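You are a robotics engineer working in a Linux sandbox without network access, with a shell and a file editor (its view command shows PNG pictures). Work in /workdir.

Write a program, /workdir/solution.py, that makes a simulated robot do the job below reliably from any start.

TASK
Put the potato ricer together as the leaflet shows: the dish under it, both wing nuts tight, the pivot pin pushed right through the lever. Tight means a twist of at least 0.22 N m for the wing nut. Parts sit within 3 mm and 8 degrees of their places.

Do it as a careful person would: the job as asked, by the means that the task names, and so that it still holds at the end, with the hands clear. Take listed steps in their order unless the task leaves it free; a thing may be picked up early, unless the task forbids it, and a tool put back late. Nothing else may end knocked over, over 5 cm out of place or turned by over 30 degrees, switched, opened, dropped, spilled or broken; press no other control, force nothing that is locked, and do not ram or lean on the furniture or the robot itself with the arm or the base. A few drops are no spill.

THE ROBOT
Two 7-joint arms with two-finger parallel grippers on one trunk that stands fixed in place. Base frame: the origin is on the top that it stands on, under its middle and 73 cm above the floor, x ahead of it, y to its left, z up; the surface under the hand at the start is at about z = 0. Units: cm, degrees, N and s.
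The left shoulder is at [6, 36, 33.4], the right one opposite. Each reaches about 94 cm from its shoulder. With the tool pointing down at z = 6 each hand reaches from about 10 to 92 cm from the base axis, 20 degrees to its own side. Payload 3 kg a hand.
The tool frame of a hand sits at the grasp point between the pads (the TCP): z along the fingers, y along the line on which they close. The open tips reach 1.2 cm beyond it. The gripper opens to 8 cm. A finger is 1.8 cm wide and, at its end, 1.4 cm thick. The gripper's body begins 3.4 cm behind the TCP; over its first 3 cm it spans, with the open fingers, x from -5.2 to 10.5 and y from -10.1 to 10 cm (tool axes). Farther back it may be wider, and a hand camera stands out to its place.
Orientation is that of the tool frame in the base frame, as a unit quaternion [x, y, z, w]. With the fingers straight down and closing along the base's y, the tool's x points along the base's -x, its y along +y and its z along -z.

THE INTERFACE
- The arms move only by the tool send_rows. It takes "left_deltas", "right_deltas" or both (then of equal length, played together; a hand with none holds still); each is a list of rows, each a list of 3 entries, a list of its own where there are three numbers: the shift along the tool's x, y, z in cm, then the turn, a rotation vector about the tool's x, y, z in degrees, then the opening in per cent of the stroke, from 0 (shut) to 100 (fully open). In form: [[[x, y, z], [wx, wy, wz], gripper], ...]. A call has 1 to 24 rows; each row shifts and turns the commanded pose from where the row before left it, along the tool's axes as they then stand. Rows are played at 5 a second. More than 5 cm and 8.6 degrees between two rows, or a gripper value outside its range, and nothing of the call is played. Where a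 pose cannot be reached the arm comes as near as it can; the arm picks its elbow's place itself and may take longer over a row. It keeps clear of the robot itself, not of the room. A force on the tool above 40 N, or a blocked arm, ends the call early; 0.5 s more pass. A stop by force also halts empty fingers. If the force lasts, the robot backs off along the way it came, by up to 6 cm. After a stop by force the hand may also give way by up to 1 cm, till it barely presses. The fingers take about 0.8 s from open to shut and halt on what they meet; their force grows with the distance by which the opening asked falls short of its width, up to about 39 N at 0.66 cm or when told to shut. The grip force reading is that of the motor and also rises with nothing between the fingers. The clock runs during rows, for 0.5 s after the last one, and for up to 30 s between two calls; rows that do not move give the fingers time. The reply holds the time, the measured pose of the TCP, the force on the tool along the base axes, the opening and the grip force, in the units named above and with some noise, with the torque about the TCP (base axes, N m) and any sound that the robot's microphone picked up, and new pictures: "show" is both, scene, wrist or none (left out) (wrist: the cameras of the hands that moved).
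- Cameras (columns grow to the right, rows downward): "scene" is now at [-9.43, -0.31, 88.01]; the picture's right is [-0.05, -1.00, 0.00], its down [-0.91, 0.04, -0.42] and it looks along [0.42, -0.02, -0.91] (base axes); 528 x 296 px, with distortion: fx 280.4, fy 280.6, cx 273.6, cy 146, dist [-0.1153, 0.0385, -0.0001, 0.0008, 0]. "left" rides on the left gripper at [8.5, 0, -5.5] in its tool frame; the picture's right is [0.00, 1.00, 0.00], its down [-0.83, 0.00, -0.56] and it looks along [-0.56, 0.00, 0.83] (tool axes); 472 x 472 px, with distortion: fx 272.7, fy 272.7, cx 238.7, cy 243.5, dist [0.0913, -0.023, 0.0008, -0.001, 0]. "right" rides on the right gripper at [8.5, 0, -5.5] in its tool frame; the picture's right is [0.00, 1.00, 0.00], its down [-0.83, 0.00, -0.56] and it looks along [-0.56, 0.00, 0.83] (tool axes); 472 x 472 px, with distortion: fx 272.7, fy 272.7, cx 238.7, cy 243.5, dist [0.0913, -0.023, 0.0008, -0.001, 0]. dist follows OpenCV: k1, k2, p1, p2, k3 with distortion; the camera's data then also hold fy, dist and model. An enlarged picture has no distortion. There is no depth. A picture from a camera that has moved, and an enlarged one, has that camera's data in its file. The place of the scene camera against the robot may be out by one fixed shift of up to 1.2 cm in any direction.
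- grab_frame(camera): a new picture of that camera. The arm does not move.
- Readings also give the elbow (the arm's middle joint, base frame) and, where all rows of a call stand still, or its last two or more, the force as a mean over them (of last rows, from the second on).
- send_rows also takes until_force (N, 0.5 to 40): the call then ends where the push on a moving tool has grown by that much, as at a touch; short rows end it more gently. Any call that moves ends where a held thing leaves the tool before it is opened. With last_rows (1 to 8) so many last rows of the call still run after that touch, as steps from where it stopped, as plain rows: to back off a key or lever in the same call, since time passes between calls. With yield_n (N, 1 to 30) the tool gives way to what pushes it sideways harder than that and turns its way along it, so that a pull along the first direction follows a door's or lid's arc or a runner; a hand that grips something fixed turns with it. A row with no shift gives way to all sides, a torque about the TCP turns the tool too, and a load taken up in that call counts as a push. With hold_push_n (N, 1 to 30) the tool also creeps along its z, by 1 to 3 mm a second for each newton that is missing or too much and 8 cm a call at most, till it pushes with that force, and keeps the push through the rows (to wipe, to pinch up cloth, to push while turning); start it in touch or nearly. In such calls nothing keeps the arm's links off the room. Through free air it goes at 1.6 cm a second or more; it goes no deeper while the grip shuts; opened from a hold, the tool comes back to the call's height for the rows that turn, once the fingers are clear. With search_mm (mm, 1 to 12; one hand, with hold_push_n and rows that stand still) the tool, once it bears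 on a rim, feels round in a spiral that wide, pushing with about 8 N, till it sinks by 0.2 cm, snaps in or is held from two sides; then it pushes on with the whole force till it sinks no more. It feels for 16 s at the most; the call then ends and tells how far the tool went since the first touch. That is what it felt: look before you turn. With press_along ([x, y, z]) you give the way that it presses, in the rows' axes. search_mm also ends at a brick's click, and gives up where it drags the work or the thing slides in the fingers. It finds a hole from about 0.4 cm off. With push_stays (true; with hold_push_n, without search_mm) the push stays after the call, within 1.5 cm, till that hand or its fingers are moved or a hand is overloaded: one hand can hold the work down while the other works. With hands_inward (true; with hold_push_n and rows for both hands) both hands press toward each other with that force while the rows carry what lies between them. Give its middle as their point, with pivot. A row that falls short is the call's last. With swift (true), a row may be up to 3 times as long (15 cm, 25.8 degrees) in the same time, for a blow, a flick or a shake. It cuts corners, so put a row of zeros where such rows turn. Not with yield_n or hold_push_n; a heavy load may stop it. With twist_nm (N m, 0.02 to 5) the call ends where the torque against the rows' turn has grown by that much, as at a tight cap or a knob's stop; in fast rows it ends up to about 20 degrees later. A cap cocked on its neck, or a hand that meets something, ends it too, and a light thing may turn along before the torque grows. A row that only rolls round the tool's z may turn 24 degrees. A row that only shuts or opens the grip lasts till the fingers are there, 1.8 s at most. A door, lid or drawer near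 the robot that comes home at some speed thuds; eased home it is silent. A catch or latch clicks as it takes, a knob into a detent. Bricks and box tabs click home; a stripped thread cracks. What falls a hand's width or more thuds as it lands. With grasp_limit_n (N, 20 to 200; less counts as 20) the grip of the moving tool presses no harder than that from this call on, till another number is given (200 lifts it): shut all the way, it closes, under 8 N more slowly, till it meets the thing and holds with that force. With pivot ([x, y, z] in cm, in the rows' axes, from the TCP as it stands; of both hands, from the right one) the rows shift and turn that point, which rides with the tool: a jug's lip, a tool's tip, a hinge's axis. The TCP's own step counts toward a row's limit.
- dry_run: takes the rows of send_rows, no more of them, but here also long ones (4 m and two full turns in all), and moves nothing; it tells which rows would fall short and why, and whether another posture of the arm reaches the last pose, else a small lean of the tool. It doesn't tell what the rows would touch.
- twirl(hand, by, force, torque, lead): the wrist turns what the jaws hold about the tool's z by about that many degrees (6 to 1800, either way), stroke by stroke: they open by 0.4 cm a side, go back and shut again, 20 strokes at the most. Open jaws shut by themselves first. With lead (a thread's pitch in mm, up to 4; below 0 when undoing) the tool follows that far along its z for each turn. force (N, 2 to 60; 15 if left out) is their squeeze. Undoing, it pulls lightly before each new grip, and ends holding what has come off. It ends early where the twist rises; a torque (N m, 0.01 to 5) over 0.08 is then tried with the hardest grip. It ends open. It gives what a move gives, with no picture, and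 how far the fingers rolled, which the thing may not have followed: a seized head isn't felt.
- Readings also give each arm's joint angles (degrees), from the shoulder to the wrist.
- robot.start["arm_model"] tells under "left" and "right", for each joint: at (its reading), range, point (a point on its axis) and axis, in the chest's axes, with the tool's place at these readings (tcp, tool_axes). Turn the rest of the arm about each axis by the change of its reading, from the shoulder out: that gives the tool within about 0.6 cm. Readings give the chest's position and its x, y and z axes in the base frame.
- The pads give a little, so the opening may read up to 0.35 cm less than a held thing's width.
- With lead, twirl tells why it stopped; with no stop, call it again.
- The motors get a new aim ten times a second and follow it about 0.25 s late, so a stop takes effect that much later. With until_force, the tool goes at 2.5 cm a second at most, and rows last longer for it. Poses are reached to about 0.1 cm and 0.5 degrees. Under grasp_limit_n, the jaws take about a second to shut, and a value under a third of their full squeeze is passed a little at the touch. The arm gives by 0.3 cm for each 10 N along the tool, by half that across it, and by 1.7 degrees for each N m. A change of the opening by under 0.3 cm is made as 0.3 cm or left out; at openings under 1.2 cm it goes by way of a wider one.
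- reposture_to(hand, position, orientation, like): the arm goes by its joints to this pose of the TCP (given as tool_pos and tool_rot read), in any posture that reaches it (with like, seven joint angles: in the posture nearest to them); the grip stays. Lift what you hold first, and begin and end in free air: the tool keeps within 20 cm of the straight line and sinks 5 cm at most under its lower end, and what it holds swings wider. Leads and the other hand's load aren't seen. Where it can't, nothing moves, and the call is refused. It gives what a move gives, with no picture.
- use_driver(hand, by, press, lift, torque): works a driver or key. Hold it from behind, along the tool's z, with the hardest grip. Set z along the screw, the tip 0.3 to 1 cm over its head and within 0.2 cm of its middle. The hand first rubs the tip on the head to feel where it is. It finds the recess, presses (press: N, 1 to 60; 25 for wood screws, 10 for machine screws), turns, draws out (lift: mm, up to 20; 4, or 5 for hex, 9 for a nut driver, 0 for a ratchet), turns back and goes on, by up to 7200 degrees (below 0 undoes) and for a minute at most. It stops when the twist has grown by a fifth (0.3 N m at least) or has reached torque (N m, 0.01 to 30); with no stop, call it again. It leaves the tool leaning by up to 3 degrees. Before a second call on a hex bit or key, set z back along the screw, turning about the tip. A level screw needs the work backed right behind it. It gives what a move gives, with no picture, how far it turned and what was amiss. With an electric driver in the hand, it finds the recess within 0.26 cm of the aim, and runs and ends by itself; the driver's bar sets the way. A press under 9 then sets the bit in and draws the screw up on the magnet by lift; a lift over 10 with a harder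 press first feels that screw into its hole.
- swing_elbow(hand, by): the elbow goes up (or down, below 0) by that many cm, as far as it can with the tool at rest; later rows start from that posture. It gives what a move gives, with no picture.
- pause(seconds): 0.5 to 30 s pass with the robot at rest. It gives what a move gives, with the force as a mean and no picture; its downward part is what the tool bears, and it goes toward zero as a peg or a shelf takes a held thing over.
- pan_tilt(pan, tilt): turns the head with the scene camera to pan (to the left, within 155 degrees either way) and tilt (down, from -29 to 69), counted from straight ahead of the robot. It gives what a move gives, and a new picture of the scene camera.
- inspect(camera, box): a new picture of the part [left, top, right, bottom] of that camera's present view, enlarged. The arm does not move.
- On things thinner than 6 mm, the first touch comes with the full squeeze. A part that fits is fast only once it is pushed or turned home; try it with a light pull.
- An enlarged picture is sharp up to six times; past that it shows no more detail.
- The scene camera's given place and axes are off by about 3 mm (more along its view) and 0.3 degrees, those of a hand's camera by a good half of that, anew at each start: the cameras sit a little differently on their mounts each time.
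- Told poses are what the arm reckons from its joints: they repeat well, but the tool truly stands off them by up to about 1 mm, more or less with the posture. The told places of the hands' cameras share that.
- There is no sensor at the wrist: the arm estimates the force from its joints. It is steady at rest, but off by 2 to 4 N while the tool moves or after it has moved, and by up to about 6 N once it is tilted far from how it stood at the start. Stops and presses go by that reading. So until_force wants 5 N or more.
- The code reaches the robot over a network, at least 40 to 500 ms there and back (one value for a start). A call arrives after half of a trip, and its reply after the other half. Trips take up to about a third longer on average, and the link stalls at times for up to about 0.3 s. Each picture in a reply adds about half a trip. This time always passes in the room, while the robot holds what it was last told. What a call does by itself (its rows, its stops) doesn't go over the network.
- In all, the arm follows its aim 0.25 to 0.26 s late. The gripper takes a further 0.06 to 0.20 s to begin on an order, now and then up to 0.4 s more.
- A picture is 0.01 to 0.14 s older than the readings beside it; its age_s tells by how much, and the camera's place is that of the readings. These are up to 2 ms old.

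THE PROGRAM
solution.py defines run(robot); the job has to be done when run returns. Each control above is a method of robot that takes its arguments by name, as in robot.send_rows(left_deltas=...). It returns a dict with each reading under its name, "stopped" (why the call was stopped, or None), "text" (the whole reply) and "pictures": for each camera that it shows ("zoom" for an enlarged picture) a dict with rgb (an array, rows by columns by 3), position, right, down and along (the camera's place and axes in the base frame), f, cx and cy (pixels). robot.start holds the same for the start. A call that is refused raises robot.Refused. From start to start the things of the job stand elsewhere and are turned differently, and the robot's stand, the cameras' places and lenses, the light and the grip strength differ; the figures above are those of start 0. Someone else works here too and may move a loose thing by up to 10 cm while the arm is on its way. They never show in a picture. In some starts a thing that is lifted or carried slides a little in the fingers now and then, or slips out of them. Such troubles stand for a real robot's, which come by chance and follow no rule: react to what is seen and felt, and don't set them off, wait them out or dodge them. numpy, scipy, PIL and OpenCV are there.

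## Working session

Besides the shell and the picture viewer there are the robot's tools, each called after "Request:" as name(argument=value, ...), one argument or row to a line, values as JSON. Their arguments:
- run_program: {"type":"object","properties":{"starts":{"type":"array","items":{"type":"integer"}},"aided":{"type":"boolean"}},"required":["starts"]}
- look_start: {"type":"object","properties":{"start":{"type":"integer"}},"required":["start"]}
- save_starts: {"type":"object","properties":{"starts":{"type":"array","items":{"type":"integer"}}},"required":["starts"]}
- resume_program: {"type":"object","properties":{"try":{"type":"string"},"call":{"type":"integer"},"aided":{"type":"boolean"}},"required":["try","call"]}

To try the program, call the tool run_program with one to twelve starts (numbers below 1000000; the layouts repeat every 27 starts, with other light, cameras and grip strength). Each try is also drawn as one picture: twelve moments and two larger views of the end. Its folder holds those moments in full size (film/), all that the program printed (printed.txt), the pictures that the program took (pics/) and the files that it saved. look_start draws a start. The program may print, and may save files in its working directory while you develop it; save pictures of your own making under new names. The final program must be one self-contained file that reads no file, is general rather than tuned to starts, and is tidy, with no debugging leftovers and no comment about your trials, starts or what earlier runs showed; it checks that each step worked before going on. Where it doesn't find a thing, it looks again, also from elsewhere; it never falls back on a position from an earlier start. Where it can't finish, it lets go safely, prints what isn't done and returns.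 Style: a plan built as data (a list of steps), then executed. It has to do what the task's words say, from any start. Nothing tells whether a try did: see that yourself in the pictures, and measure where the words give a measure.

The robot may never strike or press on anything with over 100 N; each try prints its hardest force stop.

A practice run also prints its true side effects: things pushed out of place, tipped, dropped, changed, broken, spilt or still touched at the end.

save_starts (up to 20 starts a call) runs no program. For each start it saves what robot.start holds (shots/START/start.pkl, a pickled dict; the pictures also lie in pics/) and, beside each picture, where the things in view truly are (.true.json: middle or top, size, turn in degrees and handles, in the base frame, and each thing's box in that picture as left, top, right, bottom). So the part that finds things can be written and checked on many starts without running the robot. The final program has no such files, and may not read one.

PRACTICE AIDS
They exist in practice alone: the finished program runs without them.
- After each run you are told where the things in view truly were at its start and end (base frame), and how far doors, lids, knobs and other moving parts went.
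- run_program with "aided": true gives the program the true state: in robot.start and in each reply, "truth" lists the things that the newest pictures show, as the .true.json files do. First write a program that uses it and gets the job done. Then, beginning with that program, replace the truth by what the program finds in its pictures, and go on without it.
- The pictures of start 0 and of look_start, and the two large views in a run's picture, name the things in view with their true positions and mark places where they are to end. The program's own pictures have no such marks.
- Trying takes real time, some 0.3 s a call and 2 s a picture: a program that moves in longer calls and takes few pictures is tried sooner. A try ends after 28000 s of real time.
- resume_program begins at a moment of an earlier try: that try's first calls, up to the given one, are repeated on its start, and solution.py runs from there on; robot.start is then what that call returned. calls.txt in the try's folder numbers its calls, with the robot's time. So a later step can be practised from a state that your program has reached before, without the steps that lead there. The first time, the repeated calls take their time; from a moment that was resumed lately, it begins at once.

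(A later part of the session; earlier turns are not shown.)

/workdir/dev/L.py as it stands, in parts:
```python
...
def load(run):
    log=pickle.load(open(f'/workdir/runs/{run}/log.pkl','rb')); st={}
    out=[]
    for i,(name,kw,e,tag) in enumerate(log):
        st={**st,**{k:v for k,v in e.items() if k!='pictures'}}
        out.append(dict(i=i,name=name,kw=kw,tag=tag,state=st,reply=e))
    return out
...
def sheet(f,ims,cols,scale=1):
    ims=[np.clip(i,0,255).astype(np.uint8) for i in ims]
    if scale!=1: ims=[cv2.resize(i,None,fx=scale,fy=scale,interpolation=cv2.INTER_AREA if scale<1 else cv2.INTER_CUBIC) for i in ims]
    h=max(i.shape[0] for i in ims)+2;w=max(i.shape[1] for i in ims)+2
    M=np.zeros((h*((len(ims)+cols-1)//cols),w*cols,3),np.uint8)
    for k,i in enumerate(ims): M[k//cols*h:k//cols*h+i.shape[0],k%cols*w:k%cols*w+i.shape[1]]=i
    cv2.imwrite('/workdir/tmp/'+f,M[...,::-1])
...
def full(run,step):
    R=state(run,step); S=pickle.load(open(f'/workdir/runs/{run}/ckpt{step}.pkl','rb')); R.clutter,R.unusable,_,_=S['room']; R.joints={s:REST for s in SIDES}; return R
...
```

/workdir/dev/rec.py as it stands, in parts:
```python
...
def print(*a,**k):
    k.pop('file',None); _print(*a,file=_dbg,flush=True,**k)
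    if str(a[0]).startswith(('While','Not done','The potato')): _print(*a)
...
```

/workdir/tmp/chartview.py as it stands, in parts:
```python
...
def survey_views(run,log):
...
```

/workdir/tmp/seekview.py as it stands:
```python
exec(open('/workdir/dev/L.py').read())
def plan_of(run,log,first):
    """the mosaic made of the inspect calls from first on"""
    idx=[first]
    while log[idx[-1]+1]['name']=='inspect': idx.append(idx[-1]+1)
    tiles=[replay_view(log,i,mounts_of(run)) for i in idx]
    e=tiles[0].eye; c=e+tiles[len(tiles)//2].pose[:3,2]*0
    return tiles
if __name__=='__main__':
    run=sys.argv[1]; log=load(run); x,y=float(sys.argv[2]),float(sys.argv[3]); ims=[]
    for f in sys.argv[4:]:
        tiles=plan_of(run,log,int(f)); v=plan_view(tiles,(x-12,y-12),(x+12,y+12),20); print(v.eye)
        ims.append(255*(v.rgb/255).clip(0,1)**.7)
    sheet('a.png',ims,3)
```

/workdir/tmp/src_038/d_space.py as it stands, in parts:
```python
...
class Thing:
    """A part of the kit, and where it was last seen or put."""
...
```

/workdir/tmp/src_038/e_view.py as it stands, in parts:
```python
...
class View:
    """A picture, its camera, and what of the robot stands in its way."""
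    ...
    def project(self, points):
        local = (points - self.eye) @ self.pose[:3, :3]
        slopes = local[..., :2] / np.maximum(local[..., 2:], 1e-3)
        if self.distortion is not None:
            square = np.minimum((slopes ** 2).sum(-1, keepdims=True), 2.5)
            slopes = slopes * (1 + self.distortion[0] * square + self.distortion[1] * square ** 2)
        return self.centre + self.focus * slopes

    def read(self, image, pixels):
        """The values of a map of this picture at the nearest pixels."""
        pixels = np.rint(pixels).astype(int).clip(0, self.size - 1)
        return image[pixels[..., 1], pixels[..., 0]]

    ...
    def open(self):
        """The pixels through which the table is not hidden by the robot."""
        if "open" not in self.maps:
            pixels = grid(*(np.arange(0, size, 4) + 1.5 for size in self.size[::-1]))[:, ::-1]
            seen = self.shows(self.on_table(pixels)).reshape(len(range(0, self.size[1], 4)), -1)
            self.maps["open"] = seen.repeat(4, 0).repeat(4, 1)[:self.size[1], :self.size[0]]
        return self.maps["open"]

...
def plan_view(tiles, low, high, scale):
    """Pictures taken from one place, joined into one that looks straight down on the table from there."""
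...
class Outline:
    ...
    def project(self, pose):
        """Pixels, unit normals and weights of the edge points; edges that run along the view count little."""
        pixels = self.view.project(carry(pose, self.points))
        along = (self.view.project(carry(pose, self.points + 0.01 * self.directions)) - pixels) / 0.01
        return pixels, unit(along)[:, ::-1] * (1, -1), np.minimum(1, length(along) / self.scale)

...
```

```bash
cd /workdir && cat dev/src/j_job.py
```

```text
# ---------------------------------------------------------------- the steps

Site = namedtuple("Site", "cost post path in_way")
HOVER = 3.5
THREAD_PITCH = 0.125
NUT_SEAT = SHOULDER_HEIGHT + 1
TURNING_HEIGHT = NUT_SEAT + 1.7
TIGHT = 0.75
PIN_SEAT = PIVOT @ shift(1.17, 0, -1)
PINNED_WIDTH = 4.82
TRIES = 8


def trail(pose, post, goal):
    """The poses that the stand goes through when it is drawn by one post, trailing on its far edge."""
    lead, tail, poses = carry(pose, post * X), carry(pose, -np.sign(post) * 9.5 * X), [pose]
    for point in np.linspace(lead, goal, 2 + int(length(goal - lead) / 2))[1:]:
        heading = unit(point - tail)
        tail = point - heading * (POST + 9.5)
        along = heading * np.sign(post)
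        poses.append(flat(*(point - heading * POST)[:2], np.degrees(np.arctan2(along[1], along[0]))))
    return poses


def footprint(path, border=0.0):
    plate = grid(np.linspace(-1, 1, 16) * (9.5 + border), np.linspace(-1, 1, 10) * (5.75 + border), [0])
    return np.vstack([carry(pose, plate) for pose in path])


class Job:
    """The steps of the assembly."""

    def __init__(self, robot):
        self.room = Room()
        self.body = Body(robot, self.room)
        self.arms = {side: Arm(self.body, side) for side in SIDES}
        self.eyes = Eyes(self.body, self.arms)
        self.hands = Hands(self.room, self.arms, self.eyes)

    def get_ready(self):
        """Take the hands up and out of the way, and check their cameras."""
        self.body.call("pan_tilt", pan=0, tilt=HEAD_TILT)
        for side, arm in self.arms.items():
            out = (arm.pose[:3, 3] - SHOULDER * MIRROR[side]) * (1, 1, 0)
            raised = shift(z=40 - arm.pose[2, 3]) @ arm.pose
            arm.attempt(raised, frame(unit(out) * min(0, 45 - length(out))) @ raised)
        for arm in sorted(self.arms.values(), key=lambda each: abs(each.pose[1, 3])):
            arm.rest()
            arm.calibrate()

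    def survey(self):
        self.eyes.survey()

    def sites(self):
        """The places to which the stand could be drawn, the best first."""
        stand, found = self.room.stand, []
        fixed = cKDTree(np.vstack([self.room.clutter, FIXTURES.cloud, self.room.leaflet.cloud()])[:, :2])
        margin = min(3, fixed.query(footprint([stand.pose])[:, :2])[0].min() - 0.3)
        for post, bend, distance in itertools.product((-POST, POST), range(-40, 41, 10), range(0, 40, 2)):
            goal = carry(stand.pose, post * X + np.sign(post) * distance * rotation(Z, bend) @ X)
            path = trail(stand.pose, post, goal) if distance else [stand.pose]
            swept = cKDTree(footprint(path)[:, :2])
            if fixed.query(swept.data)[0].min() > margin:
                in_way = [each for each in self.room.loose()
                          if distance and swept.query(each.cloud()[:, :2])[0].min() < 1.6]
                x = path[-1][0, 3]
                cost = (reach_penalty(carry(path[-1], np.outer((-POST, POST), X))).sum() + 4 * len(in_way)
                        + 1.5 * max(0, 25 - x, x - 31) + abs(bend) / 20 + distance / 20)
                found.append(Site(cost, post, path, in_way))
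        return sorted(found, key=lambda site: site.cost)

    def place_stand(self):
        """Draw the stand to where both hands can work on it, clearing its way first."""
        stand = self.room.stand
        for _ in range(12):
            site, holder = self.sites()[0], self.hands.holder()
            print("site", round(site.cost, 1), site.path[-1][:2, 3], round(yaw_of(site.path[-1])), [each.name for each in site.in_way])  # DEBUG
            in_way = [holder.held] if holder else [each for each in self.room.loose() if each.lost] + site.in_way
            if in_way:
                first = min(in_way, key=lambda each: length(each.pose[:2, 3] - site.path[-1][:2, 3]))
                self.hands.put_aside(first, footprint(site.path, 2))
            elif self.draw_stand(site):
                stand.pose = stand.nearest(stand.pose, self.room.leaflet.pose)
                return
        raise Trouble("the stand could not be brought within reach")

    def draw_stand(self, site):
        """Take the stand by a stud and draw it along; tells whether it has come to its site."""
        stand, expected, paths = self.room.stand, self.room.stand.pose, []
        for flip, pitch in itertools.product((90, 270), PITCHES[:5]):
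            grip = shift(site.post, 0, STUD_HEIGHT - 0.8) @ turn(Z, flip) @ DOWN @ turn(Y, pitch)
            poses = [shift(z=7) @ stand.pose] + site.path[::3] + site.path[-1:]
            paths.append(((pitch / 10) ** 2, [pose @ grip for pose in poses]))
        arm, (_, first, *_) = self.hands.reach(paths, 3.5, [stand])
        grasp = Grasp(0, inverse(stand.pose) @ first, 0.75, 3.5)
        if self.eyes.locate(arm, stand) and apart(expected, stand.pose)[0] < 2:
            if len(site.path) == 1:
                return True
            path = [stand.pose @ inverse(expected) @ pose @ grasp.pose for pose in site.path]
            arm.move(shift(z=7) @ path[0])
            self.hands.straddle(arm, stand, path[0])
            self.hands.close_on(arm, stand, grasp)
            arm.attempt(*[shift(z=0.8) @ pose for pose in path], path[-1], stride=1)
            stand.pose = level(arm.pose @ inverse(grasp.pose))
            arm.grip(grasp.opening)
            arm.withdraw()
            if self.eyes.locate(arm, stand):
                return apart(site.path[-1], stand.pose)[0] < 4
        self.eyes.seek(stand)
        return False

    def next_part(self, name, seat):
        holder, place = self.hands.holder(), carry(self.room.stand.pose, seat[:3, 3])
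        if holder and (holder.held.name != name or holder.regrip):
            self.hands.put_aside(holder.held)
        elif holder:
            return holder.held
        return min((each for each in self.room.loose() if each.name == name),
                   key=lambda each: length(each.pose[:3, 3] - place))

    def fit_part(self, name, seat, entry, guide, fall=0.0, slack=0.3, shoulder=0.0):
        """Lower a part on to its seat, aiming by a guide. It first meets the others at the height of entry. It may have
        to pass a shoulder, or be let go for a fall, so far over its seat; stopped within slack, it slides on by itself."""
        stand, thing = self.room.stand, self.next_part(name, seat)
        release = shift(z=fall) @ seat
        depth, least = entry - release[2, 3], POOR_MATCH
        arm = self.hands.fetch(thing, Goal(thing.alike(stand.pose @ release), depth + HOVER))
        try:
            for attempt in itertools.count():
                hover = arm.pose
                self.eyes.gauge_stand(arm, *guide)
                short = self.hands.lower(arm, stand.pose @ release, depth, not fall and slack < 1, shoulder)
                if self.eyes.gauge_hold(arm) and short < (slack if attempt else 0.3):
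                    break
                arm.move(shift(z=hover[2, 3] - arm.pose[2, 3]) @ arm.pose, stride=1)
                if attempt == 2 or not self.eyes.gauge_hold(arm):
                    arm.regrip = attempt == 2
                    raise Trouble(f"the {name} does not go down to its seat")
        except Slip:
            least = CLEAR_MATCH * 0.8
        self.hands.let_go(arm, thing, stand.pose @ seat)
        self.eyes.check_seat(arm, thing, min(slack + fall, depth), least)
        thing.fitted = True

    def tighten(self, post):
        """Turn the wing nut on a post down until it is tight."""
        nut = min(self.room.named("nut"), key=lambda each: length((each.pose - self.room.stand.pose @ post)[:2, 3]))
        grasp = grasps("nut")[0]._replace(opening=4.8)
        firsts = [flat(*nut.pose[:2, 3], yaw, TURNING_HEIGHT) @ DOWN for yaw in range(0, 360, 20)]
        paths = [(0, [shift(z=7) @ first] + [first @ turn(Z, roll) for roll in range(0, 211, 30)]) for first in firsts]
        arm, (_, first, *_) = self.hands.reach(paths, grasp.opening, [nut])
        arm.move(shift(z=4) @ first)
        self.eyes.gauge_nut(arm, nut)
        first = frame((*nut.pose[:2, 3], TURNING_HEIGHT), first[:3, :3])
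        roll = yaw_of(inverse(first) @ nut.pose @ grasp.pose) % 180
        arm.move(*[shift(z=4) @ first @ turn(Z, angle) for angle in (roll / 2, roll)])
        self.hands.straddle(arm, nut, first @ turn(Z, roll))
        self.hands.close_on(arm, nut, grasp)
        self.wind(arm, first, roll)
        arm.roll(-15, 5)
        arm.grip(grasp.opening)
        arm.move(shift(z=4) @ arm.pose, stride=1)
        self.eyes.gauge_nut(arm, nut)
        if nut.pose[2, 3] > NUT_SEAT + 0.35:
            raise Trouble("the wing nut is not down on the bridge")

    def wind(self, arm, first, roll):
        """Turn the gripped wing nut half a turn at a time, from a roll beyond the first tool pose, till it is tight.
        Each new grip is taken halfway toward where the nut has drawn the hand."""
        for _ in range(24):
            stopped = arm.roll(180 - roll, 15, THREAD_PITCH, twist_nm=0.3)
            print("stroke", _, stopped, arm.pose[:3, 3], arm.reading("moment"), arm.reading("wrist_force"), arm.width)  # DEBUG
            roll, drawn = 180, arm.pose
            if stopped:
                arm.roll(-15, 5)
                if arm.roll(45, 2.5, twist_nm=TIGHT):
                    print("top up", arm.reading("moment"), arm.width, mark())  # DEBUG
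                    return
                roll = (yaw_of(inverse(first) @ arm.pose) + 45) % 360 - 45
            arm.grip(arm.grasp.opening)
            if roll > 160:
                roll -= 180
                if arm.roll(-180, 22.5, twist_nm=0.6):
                    raise Trouble("the fingers caught on something beside the wing nut")
            centre = np.r_[(drawn + arm.pose)[:2, 3] / 2, TURNING_HEIGHT]
            arm.send([arm.row(np.r_[carry(inverse(arm.pose), centre), 0, 0, 0])])
            arm.grip(0)
            if not 0.4 < arm.width < 2.9:
                raise Trouble("the fingers lost the wing nut")
        raise Trouble("the wing nut does not get tight")

    def line_up_lever(self):
        """Slide the lever along its slots till its eye is in line with the holes in the bridge."""
        lever, grasp = self.room.named("lever")[0], grasps("lever")[0]
        seat = self.room.stand.pose @ SEATS["lever"]
        paths = [(each.cost, [seat @ shift(0, 1.5, rise) @ each.pose for rise in (5, 0)])
                 for each in grasps("lever") if each.width == grasp.width and each.cost < 10]
        arm, (_, end) = self.hands.reach(paths, grasp.opening, [lever])
        grip = inverse(seat) @ end
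        for _ in range(4):
            self.eyes.gauge_stand(arm, *BY_BRIDGE)
            self.eyes.gauge_lever(arm, lever)
            seat = self.room.stand.pose @ SEATS["lever"]
            error = (inverse(seat) @ lever.pose)[1, 3]
            if abs(error) < 0.15:
                return
            start, end = seat @ grip, seat @ shift(y=-error) @ grip
            arm.move(shift(z=4) @ start)
            self.hands.straddle(arm, lever, start)
            self.hands.close_on(arm, lever, grasp)
            arm.attempt(shift(z=0.3) @ start, shift(z=0.3) @ end, end, stride=0.3, until_force=TOUCH)
            self.hands.let_go(arm, lever, seat @ shift(y=(arm.pose - end)[:3, 3] @ seat[:3, 1]))
        raise Trouble("the eye of the lever does not line up")

    def start_pin(self):
        """Put the pivot pin through the near cheek of the bridge and on into the lever's eye."""
        bridge, pin = self.room.named("bridge")[0], self.next_part("pin", PIN_SEAT)
        arm = self.hands.fetch(pin, Goal([bridge.pose @ PIN_SEAT @ shift(3)], HOVER))
        for _ in range(3):
            hover = arm.pose
            self.eyes.gauge_stand(arm, *BY_BRIDGE)
            end, way = bridge.pose @ PIN_SEAT @ inverse(arm.hold), -bridge.pose[:3, 0]
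            start = frame(-2.9 * way) @ end
            arm.move(shift(z=2) @ start, start, stride=1)
            short = self.hands.insert(arm, end, way, True)
            if short < 1.1:
                self.hands.let_go(arm, pin, bridge.pose @ PIN_SEAT @ shift(max(0, short)))
                pin.fitted = True
                return
            arm.move(frame(way * (short - 2.9)) @ arm.pose, stride=0.5)
            arm.move(hover, stride=1)
            self.eyes.gauge_hold(arm)
        arm.regrip = True
        raise Trouble("the pin does not go into its hole")

    def press_pin(self):
        """Squeeze the pin home between the fingers, one on its head and one behind the far cheek."""
        bridge, pin = self.room.named("bridge")[0], self.room.named("pin")[0]
        if not pin.fitted:
            self.start_pin()
        middle = 0.96 + (inverse(bridge.pose @ PIN_SEAT) @ pin.pose)[0, 3] / 4
        grips = [(pitch, PIVOT @ shift(middle, 0, 0.2) @ turn(Z, flip) @ DOWN @ turn(Y, pitch))
                 for flip in (90, 270) for pitch in PITCHES[:5]]
        paths = [((pitch / 10) ** 2, [shift(z=rise) @ bridge.pose @ grip for rise in (6, 0)]) for pitch, grip in grips]
        arm, (_, end) = self.hands.reach(paths, FULL_OPENING, [pin])
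        grip = inverse(bridge.pose) @ end
        self.eyes.gauge_stand(arm, *BY_BRIDGE)
        arm.move(shift(z=6) @ bridge.pose @ grip)
        self.hands.straddle(arm, pin, bridge.pose @ grip)
        arm.grip(0)
        self.body.call("pause", seconds=1)
        short = arm.width - PINNED_WIDTH
        print("pressed", arm.width, arm.reading("wrist_force"), mark())  # DEBUG
        arm.grip(FULL_OPENING)
        if short < -0.6:
            pin.fitted, pin.lost = False, True
            raise Trouble("the pin has dropped out")
        pin.pose = bridge.pose @ PIN_SEAT @ shift(max(0, short))
        if short > 0.22:
            raise Trouble("the pin is not home")

    def clear_hands(self):
        for arm in self.arms.values():
            arm.rest()

    def back_off(self):
        """After trouble, take the hands up from the work, and remember where they failed."""
        for arm in self.arms.values():
            if arm.task is not None:
                self.room.mishaps.append((arm.side, arm.task))
            with contextlib.suppress(Trouble):
                if arm.way_out and not arm.held:
                    arm.grip(min(FULL_OPENING, max(arm.opening, arm.width + 2)))
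                arm.withdraw()

    def perform(self, step):
        """Do one step, beginning it anew after trouble, with narrower margins if there was no room."""
        self.room.caution = 1.0
        for left in range(TRIES - 1, -1, -1):
            for arm in self.arms.values():
                arm.task = None
            try:
                return step.action(self, **step.arguments)
            except Trouble as trouble:
                print(f"While trying to {step.title}: {trouble}.")
                if isinstance(trouble, NoRoom):
                    self.room.caution = max(0.25, self.room.caution / 2)
                self.back_off()
                if not left:
                    raise

    def give_up(self):
        """Put down what is held, if need be on what lies right under it, and take the hands away."""
        for let_go in (self.hands.put_aside, self.hands.set_down):
            with contextlib.suppress(Trouble):
                if self.hands.holder():
                    let_go(self.hands.holder().held)
        with contextlib.suppress(Trouble):
            self.clear_hands()


# ---------------------------------------------------------------- the plan

Step = namedtuple("Step", "title action arguments")
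SEATS = {name: shift(z=height) for name, height in dict(
    stand=0, posts=0, dish=1.5, cradle=7.05, sieve=7.4, barrel=7.7, plunger=7.7, bridge=SHOULDER_HEIGHT).items()}
SEATS["lever"] = SEATS["bridge"] @ PIVOT @ inverse(LEVER_EYE)
BY_BRIDGE = ("bridge", SEATS["bridge"])


def fitting(title, name, entry, guide, **more):
    return Step(title, Job.fit_part, dict(name=name, seat=SEATS[name], entry=entry, guide=(guide, SEATS[guide]), **more))


def threading(title, name, post, height, **more):
    return Step(title, Job.fit_part,
                dict(name=name, seat=shift(z=height) @ post, entry=STUD_HEIGHT, guide=("post", post), **more))


PLAN = [
    Step("get ready", Job.get_ready, {}),
    Step("find the parts", Job.survey, {}),
    Step("set the stand within reach", Job.place_stand, {}),
    fitting("put the dish in its ring", "dish", 1.8, "stand"),
    threading("slip on the first spacer", "spacer", POSTS[0], 1.5, fall=9.3, slack=4.0),
    threading("slip on the second spacer", "spacer", POSTS[1], 1.5, fall=9.3, slack=4.0),
    fitting("slide the cradle down the posts", "cradle", STUD_HEIGHT, "posts", slack=7.5, shoulder=8.75),
    fitting("put the sieve in the cradle", "sieve", 8.0, "cradle"),
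    fitting("put the barrel in the sieve", "barrel", 9.3, "sieve"),
    fitting("put the plunger in the barrel", "plunger", 13.6, "barrel", slack=4.5),
    fitting("put the bridge on the posts", "bridge", 18.5, "posts"),
    threading("put on the first wing nut", "nut", POSTS[0], 17.55),
    Step("tighten the first wing nut", Job.tighten, dict(post=POSTS[0])),
    threading("put on the second wing nut", "nut", POSTS[1], 17.55),
    Step("tighten the second wing nut", Job.tighten, dict(post=POSTS[1])),
    fitting("lay the lever in the bridge", "lever", 20.6, "bridge", slack=0.9),
    Step("line up the eye of the lever", Job.line_up_lever, {}),
    Step("put the pivot pin in", Job.start_pin, {}),
    Step("press the pivot pin home", Job.press_pin, {}),
    Step("take the hands away", Job.clear_hands, {}),
]


def run(robot):
    job = Job(robot)
    for index, step in enumerate(PLAN):
        if checkpoint(job, index, step):  # DEBUG
            continue  # DEBUG
        try:
            job.perform(step)
        except Trouble:
            job.give_up()
            print(f"Not done: {'; '.join(each.title for each in PLAN[index:])}.")
            return
    print("The potato ricer is put together.")
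```

```bash
cd /workdir && cat tmp/chartview.py && cat dev/L.py && ls runs | tail -30 && ls shots | head -40 && python3 - <<'E'
import json,glob,collections
c=collections.Counter()
for f in glob.glob('shots/*/pics/*scene*.true.json'):
    d=json.load(open(f))
    things=d if isinstance(d,list) else d.get('things',d)
    for t in things:
        c[t.get('name') if isinstance(t,dict) else t]+=1
print(c)
E
```

```text
__name__='x'
exec(open('/workdir/tmp/seekview.py').read())
def survey_views(run,log):
    last=int([l for l in open(f'/workdir/runs/{run}/dbg.txt') if l.startswith('== 2')][0].split('#')[1].split()[0]); first=int([l for l in open(f'/workdir/runs/{run}/dbg.txt') if l.startswith('== 1')][0].split('#')[1].split()[0]); V=[]
    for i in range(first+1,last+1):
        c=log[i]
        if c['name']=='inspect' and log[i-1]['name']!='inspect':
            if c['kw']['camera']=='scene':
                idx=list(itertools.takewhile(lambda k:log[k]['name']=='inspect',range(i,last+1))); room=Room(); room.joints={k:np.array(c['state'][k+'_joint angles']) for k in SIDES}
                p=picture(log[i-1],'scene'); w=View(p,balls=room.screens(np.array(p['position'])),hand=FIXTURES.shapes)
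                V.append(plan_view([View(picture(log[k]),w.pose,w.balls,w.hand) for k in idx],*TABLE,9))
            else:
                tiles=plan_of(run,log,i); e=tiles[0].eye; g=e-tiles[0].pose[:3,2]*e[2]/tiles[0].pose[2,2]; x,y=min(LOOKOUTS,key=lambda s:length(s-g[:2]))
                V.append(plan_view(tiles,(x-25,y-30),(x+25,y+30),9))
    return V
if len(sys.argv)>3:
    run=sys.argv[1]; log=load(run); R=full(run,2); x,y=float(sys.argv[2]),float(sys.argv[3]); ims=[]
    for v in survey_views(run,log):
        w=plan_view([v],(x-16,y-20),(x+16,y+20),11)
        if w.blank.mean()>.8: continue
        im=np.uint8(255*(w.rgb/255).clip(0,1)**.7)
        for p in w.project(R.clutter*(1,1,0)).astype(int): cv2.circle(im,tuple(p.tolist()),1,(255,0,0),-1)
        ims.append(im)
    sheet('a.png',ims,3)
"""offline helpers: loads the sources into this namespace"""
import glob,pickle,sys,time,os
for _f in sorted(glob.glob('/workdir/dev/src/*.py')): exec(compile(open(_f).read(),_f,'exec'))
np.set_printoptions(precision=2, suppress=True, linewidth=200)
_r=open('/workdir/dev/rec.py').read(); exec(_r[_r.index('NAMES='):_r.index('class Rec')])
def load(run):
    log=pickle.load(open(f'/workdir/runs/{run}/log.pkl','rb')); st={}
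    out=[]
    for i,(name,kw,e,tag) in enumerate(log):
        st={**st,**{k:v for k,v in e.items() if k!='pictures'}}
        out.append(dict(i=i,name=name,kw=kw,tag=tag,state=st,reply=e))
    return out
def picture(c,cam=None):
    ps=c['reply']['pictures']; p=dict(ps[cam] if cam else list(ps.values())[0]); p['rgb']=cv2.imdecode(p['rgb'],1); return p
def toolpose(c,h): return frame(c['state'][h+'_tool_pos'],Rotation.from_quat(c['state'][h+'_tool_rot']).as_matrix())
def truth(log):
    T={}
    for c in log:
        for t in c['reply'].get('truth') or []: T[(t['name'],round(t['centre'][0]/2),round(t['centre'][1]/2))]=t
    return [Thing(NAMES[t['name']],true_pose(t)) for t in T.values() if t['name'] in NAMES]
def sheet(f,ims,cols,scale=1):
    ims=[np.clip(i,0,255).astype(np.uint8) for i in ims]
    if scale!=1: ims=[cv2.resize(i,None,fx=scale,fy=scale,interpolation=cv2.INTER_AREA if scale<1 else cv2.INTER_CUBIC) for i in ims]
    h=max(i.shape[0] for i in ims)+2;w=max(i.shape[1] for i in ims)+2
    M=np.zeros((h*((len(ims)+cols-1)//cols),w*cols,3),np.uint8)
    for k,i in enumerate(ims): M[k//cols*h:k//cols*h+i.shape[0],k%cols*w:k%cols*w+i.shape[1]]=i
    cv2.imwrite('/workdir/tmp/'+f,M[...,::-1])
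def draw(view,things,im=None,col=(0,255,0),step=.15,scale=1):
    if im is None: im=cv2.resize(np.clip(255*(view.rgb/255)**.8,0,255).astype(np.uint8),None,fx=scale,fy=scale,interpolation=cv2.INTER_CUBIC)
    for t in things:
        P,D=t.model.edges(carry(inverse(t.pose),view.eye),step)
        for x,y in (view.project(carry(t.pose,P))+.5)*scale-.5:
            if 0<=x<im.shape[1]-1 and 0<=y<im.shape[0]-1: im[int(round(y)),int(round(x))]=col
    return im
def closeups(runs,name):
    out=[]
    for run in runs:
        log=load(run); T=truth(log)
        for c in log:
            if c['tag']==name and c['name']=='inspect':
                v=View(picture(c)); h=c['kw']['camera']; v.tool=toolpose(c,h); v.side=h; v.run=run
                t=min([t for t in T if t.name==name],key=lambda t:length(t.pose[:2,3]-v.tool[:2,3]))
                v.hand=[block(*b,pose=v.tool) for b in finger_boxes(8)]
                out.append((v,Thing(name,t.pose.copy()),[o for o in T if o is not t]))
    return out
def quickfit(v,t,others,reach=.5,doubt=(1,1,.1,.1,.1,5)):
    P0=t.pose; o=Outline(v,t,others); t.pose=o.search(P0,(reach,reach,0,2 if t.model.symmetry else 0))
    o=Outline(v,t,others); t.pose=o.refine(t.pose,P0,np.array(doubt)); return o,untwist(inverse(P0)@t.pose)
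R18=['018_start%d'%n for n in(27,30,31,34,35,38,39,41)]
def rect(v,P,o,a,b,ar,br,s=100,gam=.6,step=.5):
    """ortho picture of plane o+a*i+b*j (part frame P)"""
    A=np.arange(ar[0],ar[1],1/s);B=np.arange(br[1],br[0],-1/s)
    pts=np.array(o,float)+A[None,:,None]*np.array(a)+B[:,None,None]*np.array(b)
    im=(255*(v.sample(v.project(carry(P,pts)))/255).clip(0,1)**gam).astype(np.uint8).copy(); ov=im.copy()
    for x in np.arange(np.ceil(ar[0]/step)*step,ar[1],step):
        c=int(round((x-ar[0])*s)); cv2.line(ov,(c,0),(c,len(B)),(0,255,255),1); cv2.putText(im,'%g'%x,(c+2,12),0,.4,(0,0,255),1);cv2.putText(ov,'%g'%x,(c+2,12),0,.4,(0,0,255),1)
    for y in np.arange(np.ceil(br[0]/step)*step,br[1],step):
        c=int(round((br[1]-y)*s)); cv2.line(ov,(0,c),(len(A),c),(0,255,255),1); cv2.putText(im,'%g'%y,(2,c-2),0,.4,(0,0,255),1);cv2.putText(ov,'%g'%y,(2,c-2),0,.4,(0,0,255),1)
    return cv2.addWeighted(im,.7,ov,.3,0)
def shot(run,i,name):
    log=load(run); T=truth(log); v=View(picture(log[i])); 
    ts=[t for t in T if t.name==name]; t=min(ts,key=lambda t:length(v.project(t.pose[:3,3])-236)); return v,t
def mosaic(run,tag='scene',side=None):
    log=load(run); cs=[c for c in log if c['tag']==tag and c['name']=='inspect' and (side is None or c['kw']['camera']==side)]
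    room=Room(); room.joints={s:np.array(cs[0]['state'][s+'_joint angles']) for s in SIDES}
    B=room.robot_balls()[np.r_[0:14,len(MAST):len(MAST)+2*len(BALL_RADII)]]
    e=View(picture(cs[0])).eye; B=B[length(B[:,:3]-e)>B[:,3]+14]
    hand=[] if side is None else [block(*b,pose=toolpose(cs[0],side)) for b in finger_boxes(8)]
    tiles=[View(picture(c),balls=B,hand=hand) for c in cs]
    return tiles,truth(log)
def replay_view(log,i,mounts=None):
    """the View of an inspect call, as the program had it"""
    c=log[i]; h=c['kw']['camera']; T=toolpose(c,h); s=c['state']
    room=Room(); room.joints={k:np.array(s[k+'_joint angles']) for k in SIDES}
    pose=T@(mounts[h] if mounts else MOUNT)
    hand=[block(*box,pose=T) for box in np.add(finger_boxes(s[h+'_gripper_width'])+HAND_BOXES[:1],(-0.1,0.1))]
    v=View(picture(c),pose,room.screens(pose[:3,3]),hand+FIXTURES.shapes); v.tool=T; v.side=h; return v
def mounts_of(run):
    S=pickle.load(open(sorted(glob.glob(f'/workdir/runs/{run}/ckpt*.pkl'),key=lambda f:int(f.split('ckpt')[1][:-4]))[-1],'rb')); return {h:S[h][1] for h in SIDES}
def true_things(log,i):
    return [Thing(NAMES[t['name']],true_pose(t)) for t in log[i]['reply'].get('truth') or [] if t['name'] in NAMES]
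def state(run,step):
    S=pickle.load(open(f'/workdir/runs/{run}/ckpt{step}.pkl','rb')); R=Room()
    R.things=[Thing(n,p) for n,p,_,_ in S['things']]
    for t,(_,_,f,l) in zip(R.things,S['things']): t.fitted,t.lost=f,l
    return R
def step_of(run,i):
    s=0
    for l in open(f'/workdir/runs/{run}/dbg.txt'):
        if l.startswith('==') and int(l.split('#')[1].split()[0])<i: s=int(l.split()[1])
    return s
def full(run,step):
    R=state(run,step); S=pickle.load(open(f'/workdir/runs/{run}/ckpt{step}.pkl','rb')); R.clutter,R.unusable,_,_=S['room']; R.joints={s:REST for s in SIDES}; return R
def why(R,thing):
    rows=[]
    for side in SIDES:
        S=Space(R,side,[thing])
        for g in grasps(thing.name):
            for end,_ in stances(thing,g):
                hg=min(S.hand_gap(p,g.opening) for p in(end,shift(z=6)@end)); Q=postures(side,end)
                if not len(Q): continue
                jm=joint_margin(Q); ag=S.arm_gap(Q); og=S.own_hand_gap(end,Q)
                sc=np.minimum(np.minimum(ag,og)-ARM_MARGIN,(jm-JOINT_MARGIN)/3); k=sc.argmax()
                rows.append((min(sc[k],hg-HAND_MARGIN),side,g.cost,hg,jm[k],ag[k],og[k],end[:3,3],Q[k].round()))
    for r in sorted(rows,key=lambda r:-r[0])[:5]: print('%.1f %s cost %.0f hand %.1f joint %.0f arm %.1f own %.1f'%r[:7],*r[7:])
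def mark(): return ""
def note(*a): pass
031_start66
031_start76
032_start28
032_start32
032_start36
032_start45
032_start50
032_start57
032_start88
032_start93
033_start50
034_start50
035_start28
035_start29
035_start31
035_start32
035_start35
035_start37
035_start40
035_start50
036_start31
037_start35
038_start43
038_start44
038_start46
038_start47
038_start48
038_start51
038_start52
038_start53
0
1
10
11
12
13
14
15
16
17
18
19
2
20
21
22
23
24
25
26
3
4
5
6
7
8
9
Counter({'wing nut': 49, 'spacer tube': 47, 'ricer stand': 27, 'ricer cradle': 27, 'ricing sieve': 27, 'ricer barrel': 27, 'ricer plunger': 27, 'ricer leaflet': 27, 'pivot pin': 26, 'mash dish': 25, 'ricer lever': 25, 'ricer bridge': 23, 'short vented board': 14, 'green lid knob': 9})
```

```bash
cd /workdir && cat tmp/holdset.py tmp/t4.py dev/rec.py dev/plansim.py; ls tmp/*.pkl; df -h . | tail -1
```

```text
exec(open('/workdir/dev/L.py').read())
import re
name=sys.argv[1]; out=[]
for d in sorted(glob.glob('/workdir/runs/03[1-9]*/dbg.txt')):
    run=d.split('/')[-2]
    if not os.path.exists(d[:-7]+'log.pkl') or not glob.glob(d[:-7]+'ckpt*'): continue
    L=open(d).read().split('\n'); idx=[int(re.search(r'#(\d+)',l).group(1)) for l in L if l.startswith('   held '+name) and 'err' in l]
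    if not idx: continue
    log=load(run); M=mounts_of(run)
    for i in idx:
        c=log[i]
        if c['name']!='inspect': continue
        ts=[t for t in c['reply'].get('truth') or [] if NAMES.get(t['name'])==name]
        v=replay_view(log,i,M); t=min(ts,key=lambda t:length(np.subtract(t['centre'],v.tool[:3,3])))
        v.rgb=v.rgb.astype(np.uint8)
        out.append((run,i,v.__dict__,t,c['state'][v.side+'_gripper_width']))
for o in out: o[2]['hand']=None
pickle.dump(out,open(f'/workdir/tmp/hold_{name}.pkl','wb')); print(len(out))
exec(open('/workdir/dev/L.py').read())
D=pickle.load(open('/workdir/tmp/hold_cradle.pkl','rb')); rng=np.random.default_rng(int(sys.argv[1]))
def mk(d,w):
    v=View.__new__(View); v.__dict__.update(d); v.rgb=v.rgb.astype(np.float32); v.maps={}
    v.hand=[block(*box,pose=v.tool) for box in np.add(finger_boxes(w)+HAND_BOXES[:1],(-0.1,0.1))]; return v
def lean(v,P,a): return v.tool@turn(X,a)@inverse(v.tool)@P
def V0(v,t):
    m=fit_held(v,t,[],v.tool,range(-8,9,4),[0],(.06,.7)); s=fit_held(v,t.at(m.pose),[],v.tool,[0],[0],(.7,.7))
    return s if s.score>1.06*m.score else m
def V1(v,t):
    m=best(fit_held(v,t.at(lean(v,t.pose,a)),[],v.tool,range(-8,9,4),[0],(.06,.7)) for a in(-2,0,2)); s=fit_held(v,t.at(m.pose),[],v.tool,[0],[0],(.7,.7))
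    return s if s.score>1.06*m.score else m
def V2(v,t):
    m=best(fit_held(v,t.at(lean(v,t.pose,a)),[],v.tool,range(-6,7,2),[0],(.06,.7)) for a in(-1.5,0,1.5)); s=fit_held(v,t.at(m.pose),[],v.tool,[0],[0],(.7,.7))
    return s if s.score>1.06*m.score else m
ears=np.array([[7,0,0],[-7,0,0.]]); E={k:[] for k in '012'}; TT={k:0 for k in E}
for run,i,d,c,w in D[int(sys.argv[1])::2]:
    if w>1 or c['tilt']>4: continue
    v=mk(d,w); t=Thing('cradle',frame(c['centre'])@turn(Z,c['yaw'])@shift(z=-.5))
    ref=best(fit(v,t.at(t.pose@turn(X,a)@turn(Y,b)),[],(.3,.3,.3,1),np.array([.3,.3,.3,4,4,2]),True) for a in(-2,0,2) for b in(-2,0,2))
    for rep in range(2):
        g=carry(inverse(ref.pose),v.tool[:3,3]); P=flat(*(ref.pose[:2,3]),yaw_of(ref.pose),0); P[2,3]=v.tool[2,3]-g[2]
        P=P@twist(rng.normal(0,1,6)*(.06,.06,.1,0,0,1.5)); line=''
        for k,f in zip('012',(V0,V1,V2)):
            t0=time.process_time(); m=f(v,t.at(P)); TT[k]+=time.process_time()-t0
            e=length((carry(m.pose,ears)-carry(ref.pose,ears))[:,:2]).max(); E[k].append((e,length(untwist(inverse(ref.pose)@m.pose)[3:5]))); line+=' %.2f(%.2f)'%(e,m.score)
        if max(E[k][-1][0] for k in E)>.15: print(run,i,'%.2f'%ref.score,line)
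for k in E: a=np.array(E[k]); print(k,len(a),np.percentile(a[:,0],[50,80,90,97]),np.percentile(a[:,1],[50,80,90,97]),'%.1f s'%(TT[k]/len(a)))

# ==== DEV ONLY ====
import pickle, time as _time, traceback
_dbg=open('dbg.txt','w'); _print=print
def print(*a,**k):
    k.pop('file',None); _print(*a,file=_dbg,flush=True,**k)
    if str(a[0]).startswith(('While','Not done','The potato')): _print(*a)
np.set_printoptions(precision=2, suppress=True, linewidth=200)
NAMES={'ricer stand':'stand','mash dish':'dish','spacer tube':'spacer','ricer cradle':'cradle','ricing sieve':'sieve','ricer barrel':'barrel','ricer plunger':'plunger','ricer bridge':'bridge','ricer lever':'lever','pivot pin':'pin','wing nut':'nut','ricer leaflet':'leaflet'}
def true_pose(t):
    n=NAMES[t['name']]; c=t['centre']; P=flat(c[0],c[1],t['yaw'],t['foot_top_z'][0])
    return P@{'bridge':shift(0,-0.35),'pin':shift(0.1),'leaflet':turn(Z,0)@shift(0,-9.65)}.get(n,np.eye(4))
class Rec:
    def __init__(s,robot):
        s.tag=''; s.r=robot; s.start={**({k:v for k,v in pickle.load(open('/workdir/runs/%s/ckpt%d.pkl'%RESUME,'rb'))['readings'].items()} if RESUME else {}),'pictures':{},**robot.start}; s.Refused=robot.Refused; s.log=[]; s.truth=[]; s.add('start',{},robot.start); s.tag=''
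    def add(s,name,kw,r):
        e={k:v for k,v in r.items() if k!='pictures'}
        e['pictures']={c:{k:(cv2.imencode('.png',v)[1] if k=='rgb' else v) for k,v in p.items()} for c,p in (r.get('pictures') or {}).items()}
        s.log.append((name,kw,e,getattr(s,'tag','')))
        for t in r.get('truth') or []:
            if t['name'] not in NAMES: continue
            same=[u for u in s.truth if u['name']==t['name']]
            if t['name'] in('spacer tube','wing nut'):
                same.sort(key=lambda u:length(np.subtract(u['centre'],t['centre'])))
                if len(same)<2 and same and length(np.subtract(same[0]['centre'],t['centre']))>1: same=[]
            if same: s.truth.remove(same[0])
            s.truth.append(t)
    def __getattr__(s,name):
        def f(**kw):
            try: r=getattr(s.r,name)(**kw)
            except s.Refused as e:
                s.log.append((name,kw,{'refused':str(e)},s.tag)); print('   #%d REFUSED'%(len(s.log)-1),name,e); raise
            s.add(name,kw,r)
            odd=[l for l in r.get('text','').split('\n') if not l.startswith(('left_','right_','chest','head pan','time','right joints','left joints','stops so far','taken','stopped in')) and l.strip() and 'of its own' not in l]
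            if r.get('stopped') or odd: print('   #%d'%(len(s.log)-1),name,(r.get('stopped') or '')[:90],'|'.join(odd)[:200])
            return r
        return f
    def save(s): pickle.dump(s.log,open('log.pkl','wb'))
REC=[]
def mark(): return '#%d cpu %.0f'%(len(REC[0].log)-1,_time.process_time()) if REC else ''
def note(label,thing,score):
    ts=[t for e in (REC[0].log[-1][2],) for t in e.get('truth') or [] if NAMES.get(t['name'])==thing.name] if REC else []
    if not ts: print('  ',label,thing.name,'%.2f'%score,thing.pose[:3,3],round(yaw_of(thing.pose),1),'tilt %.1f'%tilt_of(thing.pose),mark()); return
    t=min(ts,key=lambda t:length(np.subtract(t['centre'],thing.pose[:3,3]))); P=true_pose(t); sy=thing.model.symmetry
    print('  ',label,thing.name,'%.2f'%score,'err',(thing.pose-P)[:3,3],'yaw %.1f'%((yaw_of(thing.pose)-yaw_of(P)+180/sy)%(360/sy)-180/sy) if sy else '','tilt %.1f/%s'%(tilt_of(thing.pose),t['tilt']),mark())
RESUME=None; STOP_AT=99
def checkpoint(job,index,step):
    """saves the state before each step; with RESUME=(run, step) skips to it"""
    if index>=STOP_AT: return True
    if RESUME and index<=RESUME[1]:
        if index<RESUME[1]: return True
        S=pickle.load(open('/workdir/runs/%s/ckpt%d.pkl'%RESUME,'rb')); R=job.room
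        R.things=[Thing(n,p) for n,p,_,_ in S['things']]
        for t,(_,_,f,l) in zip(R.things,S['things']): t.fitted,t.lost=f,l
        R.clutter,R.unusable,R.mishaps,job.eyes.mistaken=S['room']; job.body.lenses=S['lenses']
        for h,a in job.arms.items(): a.opening,a.mount,a.way_out=S[h]
        job.body.note({**S['readings'],**{k:v for k,v in job.body.readings.items() if k!='pictures'}})
    print('==',index,step.title,job.body.readings['time'],mark())
    if REC:
        R=job.room; S=dict(things=[(t.name,t.pose,t.fitted,t.lost) for t in R.things],room=(R.clutter,R.unusable,R.mishaps,job.eyes.mistaken),lenses=job.body.lenses,readings={k:v for k,v in job.body.readings.items() if k!='pictures'})
        for h,a in job.arms.items(): S[h]=(a.opening,a.mount,a.way_out)
        pickle.dump(S,open('ckpt%d.pkl'%index,'wb'))
work=run
def run(robot):
    rec=Rec(robot); REC[:]=[rec]
    try: work(rec)
    except Exception: print(traceback.format_exc()); _print(traceback.format_exc()[-300:])
    rec.save()
def sync(rec,room):
    room.things=[Thing(NAMES[t['name']],true_pose(t)) for t in rec.truth]
"""runs the whole plan on the kinematic stand-in, with perfect sight"""
import os,sys,io,time,traceback; os.chdir('/workdir/tmp'); os.environ['OMP_NUM_THREADS']=os.environ['OPENBLAS_NUM_THREADS']='1'
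exec(open('/workdir/dev/fake.py').read())
from multiprocessing import Pool
LAY=pickle.load(open('layouts.pkl','rb'))
def sim(n):
    G={}; exec(''.join(open(f).read() for f in sorted(glob.glob('/workdir/dev/src/*.py')))+open('/workdir/dev/rec.py').read(),G)
    out=io.StringIO(); G['print']=lambda *a,**k:print(*a,file=out); E=G['Eyes']; A=G['Arm']; F=Fake(G,n)
    def survey(s):
        R=s.room; R.things=[G['Thing'](G['NAMES'][t['name']],G['true_pose'](t)) for t in LAY[n] if t['name'] in G['NAMES']]
        P=[np.array([[-50,0,0.]])]
        for t in LAY[n]:
            if t['name'] not in G['NAMES'] and 'leaflet' not in t['name']:
                P.append(G['carry'](G['flat'](*t['centre'][:2],t['yaw']),G['grid'](*[np.arange(-x/2-1,x/2+1.5) for x in t['size'][:2]],[0])))
        if R.stand.pose[1,3]>0: P.append(G['grid'](np.arange(18,50.),np.arange(-60,-21.),[0]))
        P=np.vstack(P); R.clutter=np.vstack([P+[0,0,h] for h in(7,5,3,1)])
        c=G['grid'](np.arange(-10,76.),np.arange(-90,91.),[0]); R.unusable=np.vstack([P,c[(np.hypot(c[:,0]+1,abs(c[:,1])-35)<13)|(c[:,0]<-8)]])
    E.survey=survey
    for m in('locate','gauge_hold','gauge_stand','gauge_nut','check_seat','gauge_lever','still_there'): setattr(E,m,lambda *a:True)
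    E.gauge_nut=lambda s,a,n:setattr(n,'pose',G['shift'](z=16.8)@G['level'](n.pose))
    G['REC'].append(type('R',(),dict(log=[]))); A.calibrate=lambda s:None; G['PINNED_WIDTH']=2.0
    A.width=property(lambda s:max(s.opening,s.grasp.width if s.grasp else 0))
    roll=A.roll; cnt=[0]
    def r2(s,*a,**k):
        roll(s,*a,**k); c=k.get('twist_nm',1) in(.3,G['TIGHT']); cnt[0]+=c; return c and cnt[0]%4 in(3,0)
    S=G['Space']; route=S.route
    def rt(s,start,end,load):
        try: return route(s,start,end,load)
        except G['Trouble']:
            pickle.dump((s.side,s.points,s.balls,start,end,load,s.room.leaflet.pose),open(f'noway{n}_{F.t:.0f}.pkl','wb')); raise
    S.route=rt
    A.roll=r2; t0=time.time()
    try: G['work'](F)
    except Exception: print(traceback.format_exc(),file=out)
    open(f'plan{n}.txt','w').write(out.getvalue()); T=out.getvalue().split('\n')
    return f'{n} cpu {time.time()-t0:.0f} sim {F.t:.0f} '+[l for l in T if l.startswith('site')][0]+' '+' '.join('%s%s%s%s'%(w[1][:3],w[2][0].upper(),w[3].split('.')[0],'' if w[4] in('0.0','None') else '/'+w[4].split('.')[0]) for w in[l.split() for l in T if l.startswith('plan')])+''.join('\n    '+l[:150] for l in T if l.startswith(('While','Not done')) or 'Error' in l)
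if __name__=='__main__':
    for r in Pool(2).imap(sim,list(map(int,sys.argv[1:]))): print(r,flush=True)
tmp/ckpt0.pkl
tmp/ckpt1.pkl
tmp/ckpt10.pkl
tmp/ckpt11.pkl
tmp/ckpt12.pkl
tmp/ckpt13.pkl
tmp/ckpt14.pkl
tmp/ckpt15.pkl
tmp/ckpt16.pkl
tmp/ckpt17.pkl
tmp/ckpt18.pkl
tmp/ckpt19.pkl
tmp/ckpt2.pkl
tmp/ckpt3.pkl
tmp/ckpt4.pkl
tmp/ckpt5.pkl
tmp/ckpt6.pkl
tmp/ckpt7.pkl
tmp/ckpt8.pkl
tmp/ckpt9.pkl
tmp/hold_cradle.pkl
tmp/layouts.pkl
tmp/log.pkl
/dev/vda        252G  7.2G   74G   9% /
```

```bash
cd /workdir && cat tmp/seekview.py && cat > tmp/chartset.py <<'E'
import sys; _a=sys.argv[1:]; sys.argv=sys.argv[:1]
exec(open('/workdir/tmp/chartview.py').read())
os.makedirs('/workdir/tmp/sv',exist_ok=True)
for run in _a:
    try:
        log=load(run); V=survey_views(run,log); R=full(run,2)
    except Exception as e: print(run,e); continue
    D=[]
    for v in V:
        d=dict(v.__dict__); d['rgb']=d['rgb'].clip(0,255).astype(np.float16); d['maps']={}
        d['hand']=[(type(s).__name__,s.__dict__) for s in v.hand]; D.append(d)
    pickle.dump((D,[(t.name,t.pose) for t in R.things],R.clutter),open(f'/workdir/tmp/sv/{run}.pkl','wb')); print(run,len(V),len(R.clutter)//4,flush=True)
E
(python3 tmp/chartset.py $(ls runs | grep -E '^038') $(ls runs | grep -E '^031') > tmp/o1.txt 2>&1 &) ; python3 tmp/chartset.py $(ls runs | grep -E '^(035|032)') ; sleep 20; cat tmp/o1.txt
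```

```text
exec(open('/workdir/dev/L.py').read())
def plan_of(run,log,first):
    """the mosaic made of the inspect calls from first on"""
    idx=[first]
    while log[idx[-1]+1]['name']=='inspect': idx.append(idx[-1]+1)
    tiles=[replay_view(log,i,mounts_of(run)) for i in idx]
    e=tiles[0].eye; c=e+tiles[len(tiles)//2].pose[:3,2]*0
    return tiles
if __name__=='__main__':
    run=sys.argv[1]; log=load(run); x,y=float(sys.argv[2]),float(sys.argv[3]); ims=[]
    for f in sys.argv[4:]:
        tiles=plan_of(run,log,int(f)); v=plan_view(tiles,(x-12,y-12),(x+12,y+12),20); print(v.eye)
        ims.append(255*(v.rgb/255).clip(0,1)**.7)
    sheet('a.png',ims,3)
032_start28 5 616
032_start32 5 484
032_start36 5 410
032_start45 5 598
032_start50 5 184
032_start57 5 359
032_start88 5 638
032_start93 5 2280
035_start28 5 632
035_start29 5 622
035_start31 5 2145
035_start32 5 430
035_start35 5 2244
035_start37 5 656
035_start40 5 428
035_start50 5 193
038_start43 5 457
038_start44 5 402
038_start46 5 672
038_start47 5 2366
038_start48 5 475
038_start51 5 2179
038_start52 5 2081
038_start53 5 697
031_start54 5 613
031_start61 [Errno 2] No such file or directory: '/workdir/runs/031_start61/log.pkl'
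031_start63 [Errno 2] No such file or directory: '/workdir/runs/031_start63/log.pkl'
031_start65 5 2041
031_start66 5 2399
031_start76 5 294
```

```bash
cd /workdir && cat > tmp/ch.py <<'E'
exec(open('/workdir/dev/L.py').read())
def getsv(run):
    D,T,C=pickle.load(open(f'/workdir/tmp/sv/{run}.pkl','rb')); V=[]
    for d in D:
        v=View.__new__(View); v.__dict__.update(d); v.rgb=v.rgb.astype(np.float32); H=[]
        for k,dd in d['hand']:
            s=globals()[k].__new__(globals()[k]); s.__dict__.update(dd); H.append(s)
        v.hand=H; V.append(v)
    return V,[Thing(n,p) for n,p in T],C
def show(V,clutters,cols=((255,0,0),(0,255,0))):
    w=plan_view([V[0]],(-8,-85),(85,85),3.6); im=np.uint8(255*(w.rgb/255).clip(0,1)**.7)
    for C,col,o in zip(clutters,cols,(0,1)):
        for p in w.project(C*(1,1,0)).astype(int):
            if 0<=p[0]<im.shape[1]-2 and 0<=p[1]<im.shape[0]: im[p[1],p[0]+o]=col
    return im
if __name__=='__main__':
    ims=[]
    for run in sys.argv[1:]:
        V,T,C=getsv(run); im=show(V,[C]); cv2.putText(im,run,(5,15),0,.5,(255,255,0),1); ims.append(im)
    sheet('a.png',ims,2)
E
python3 tmp/ch.py 038_start48 038_start47 038_start53 038_start46 035_start50 035_start31
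```

```text
(no output)
```

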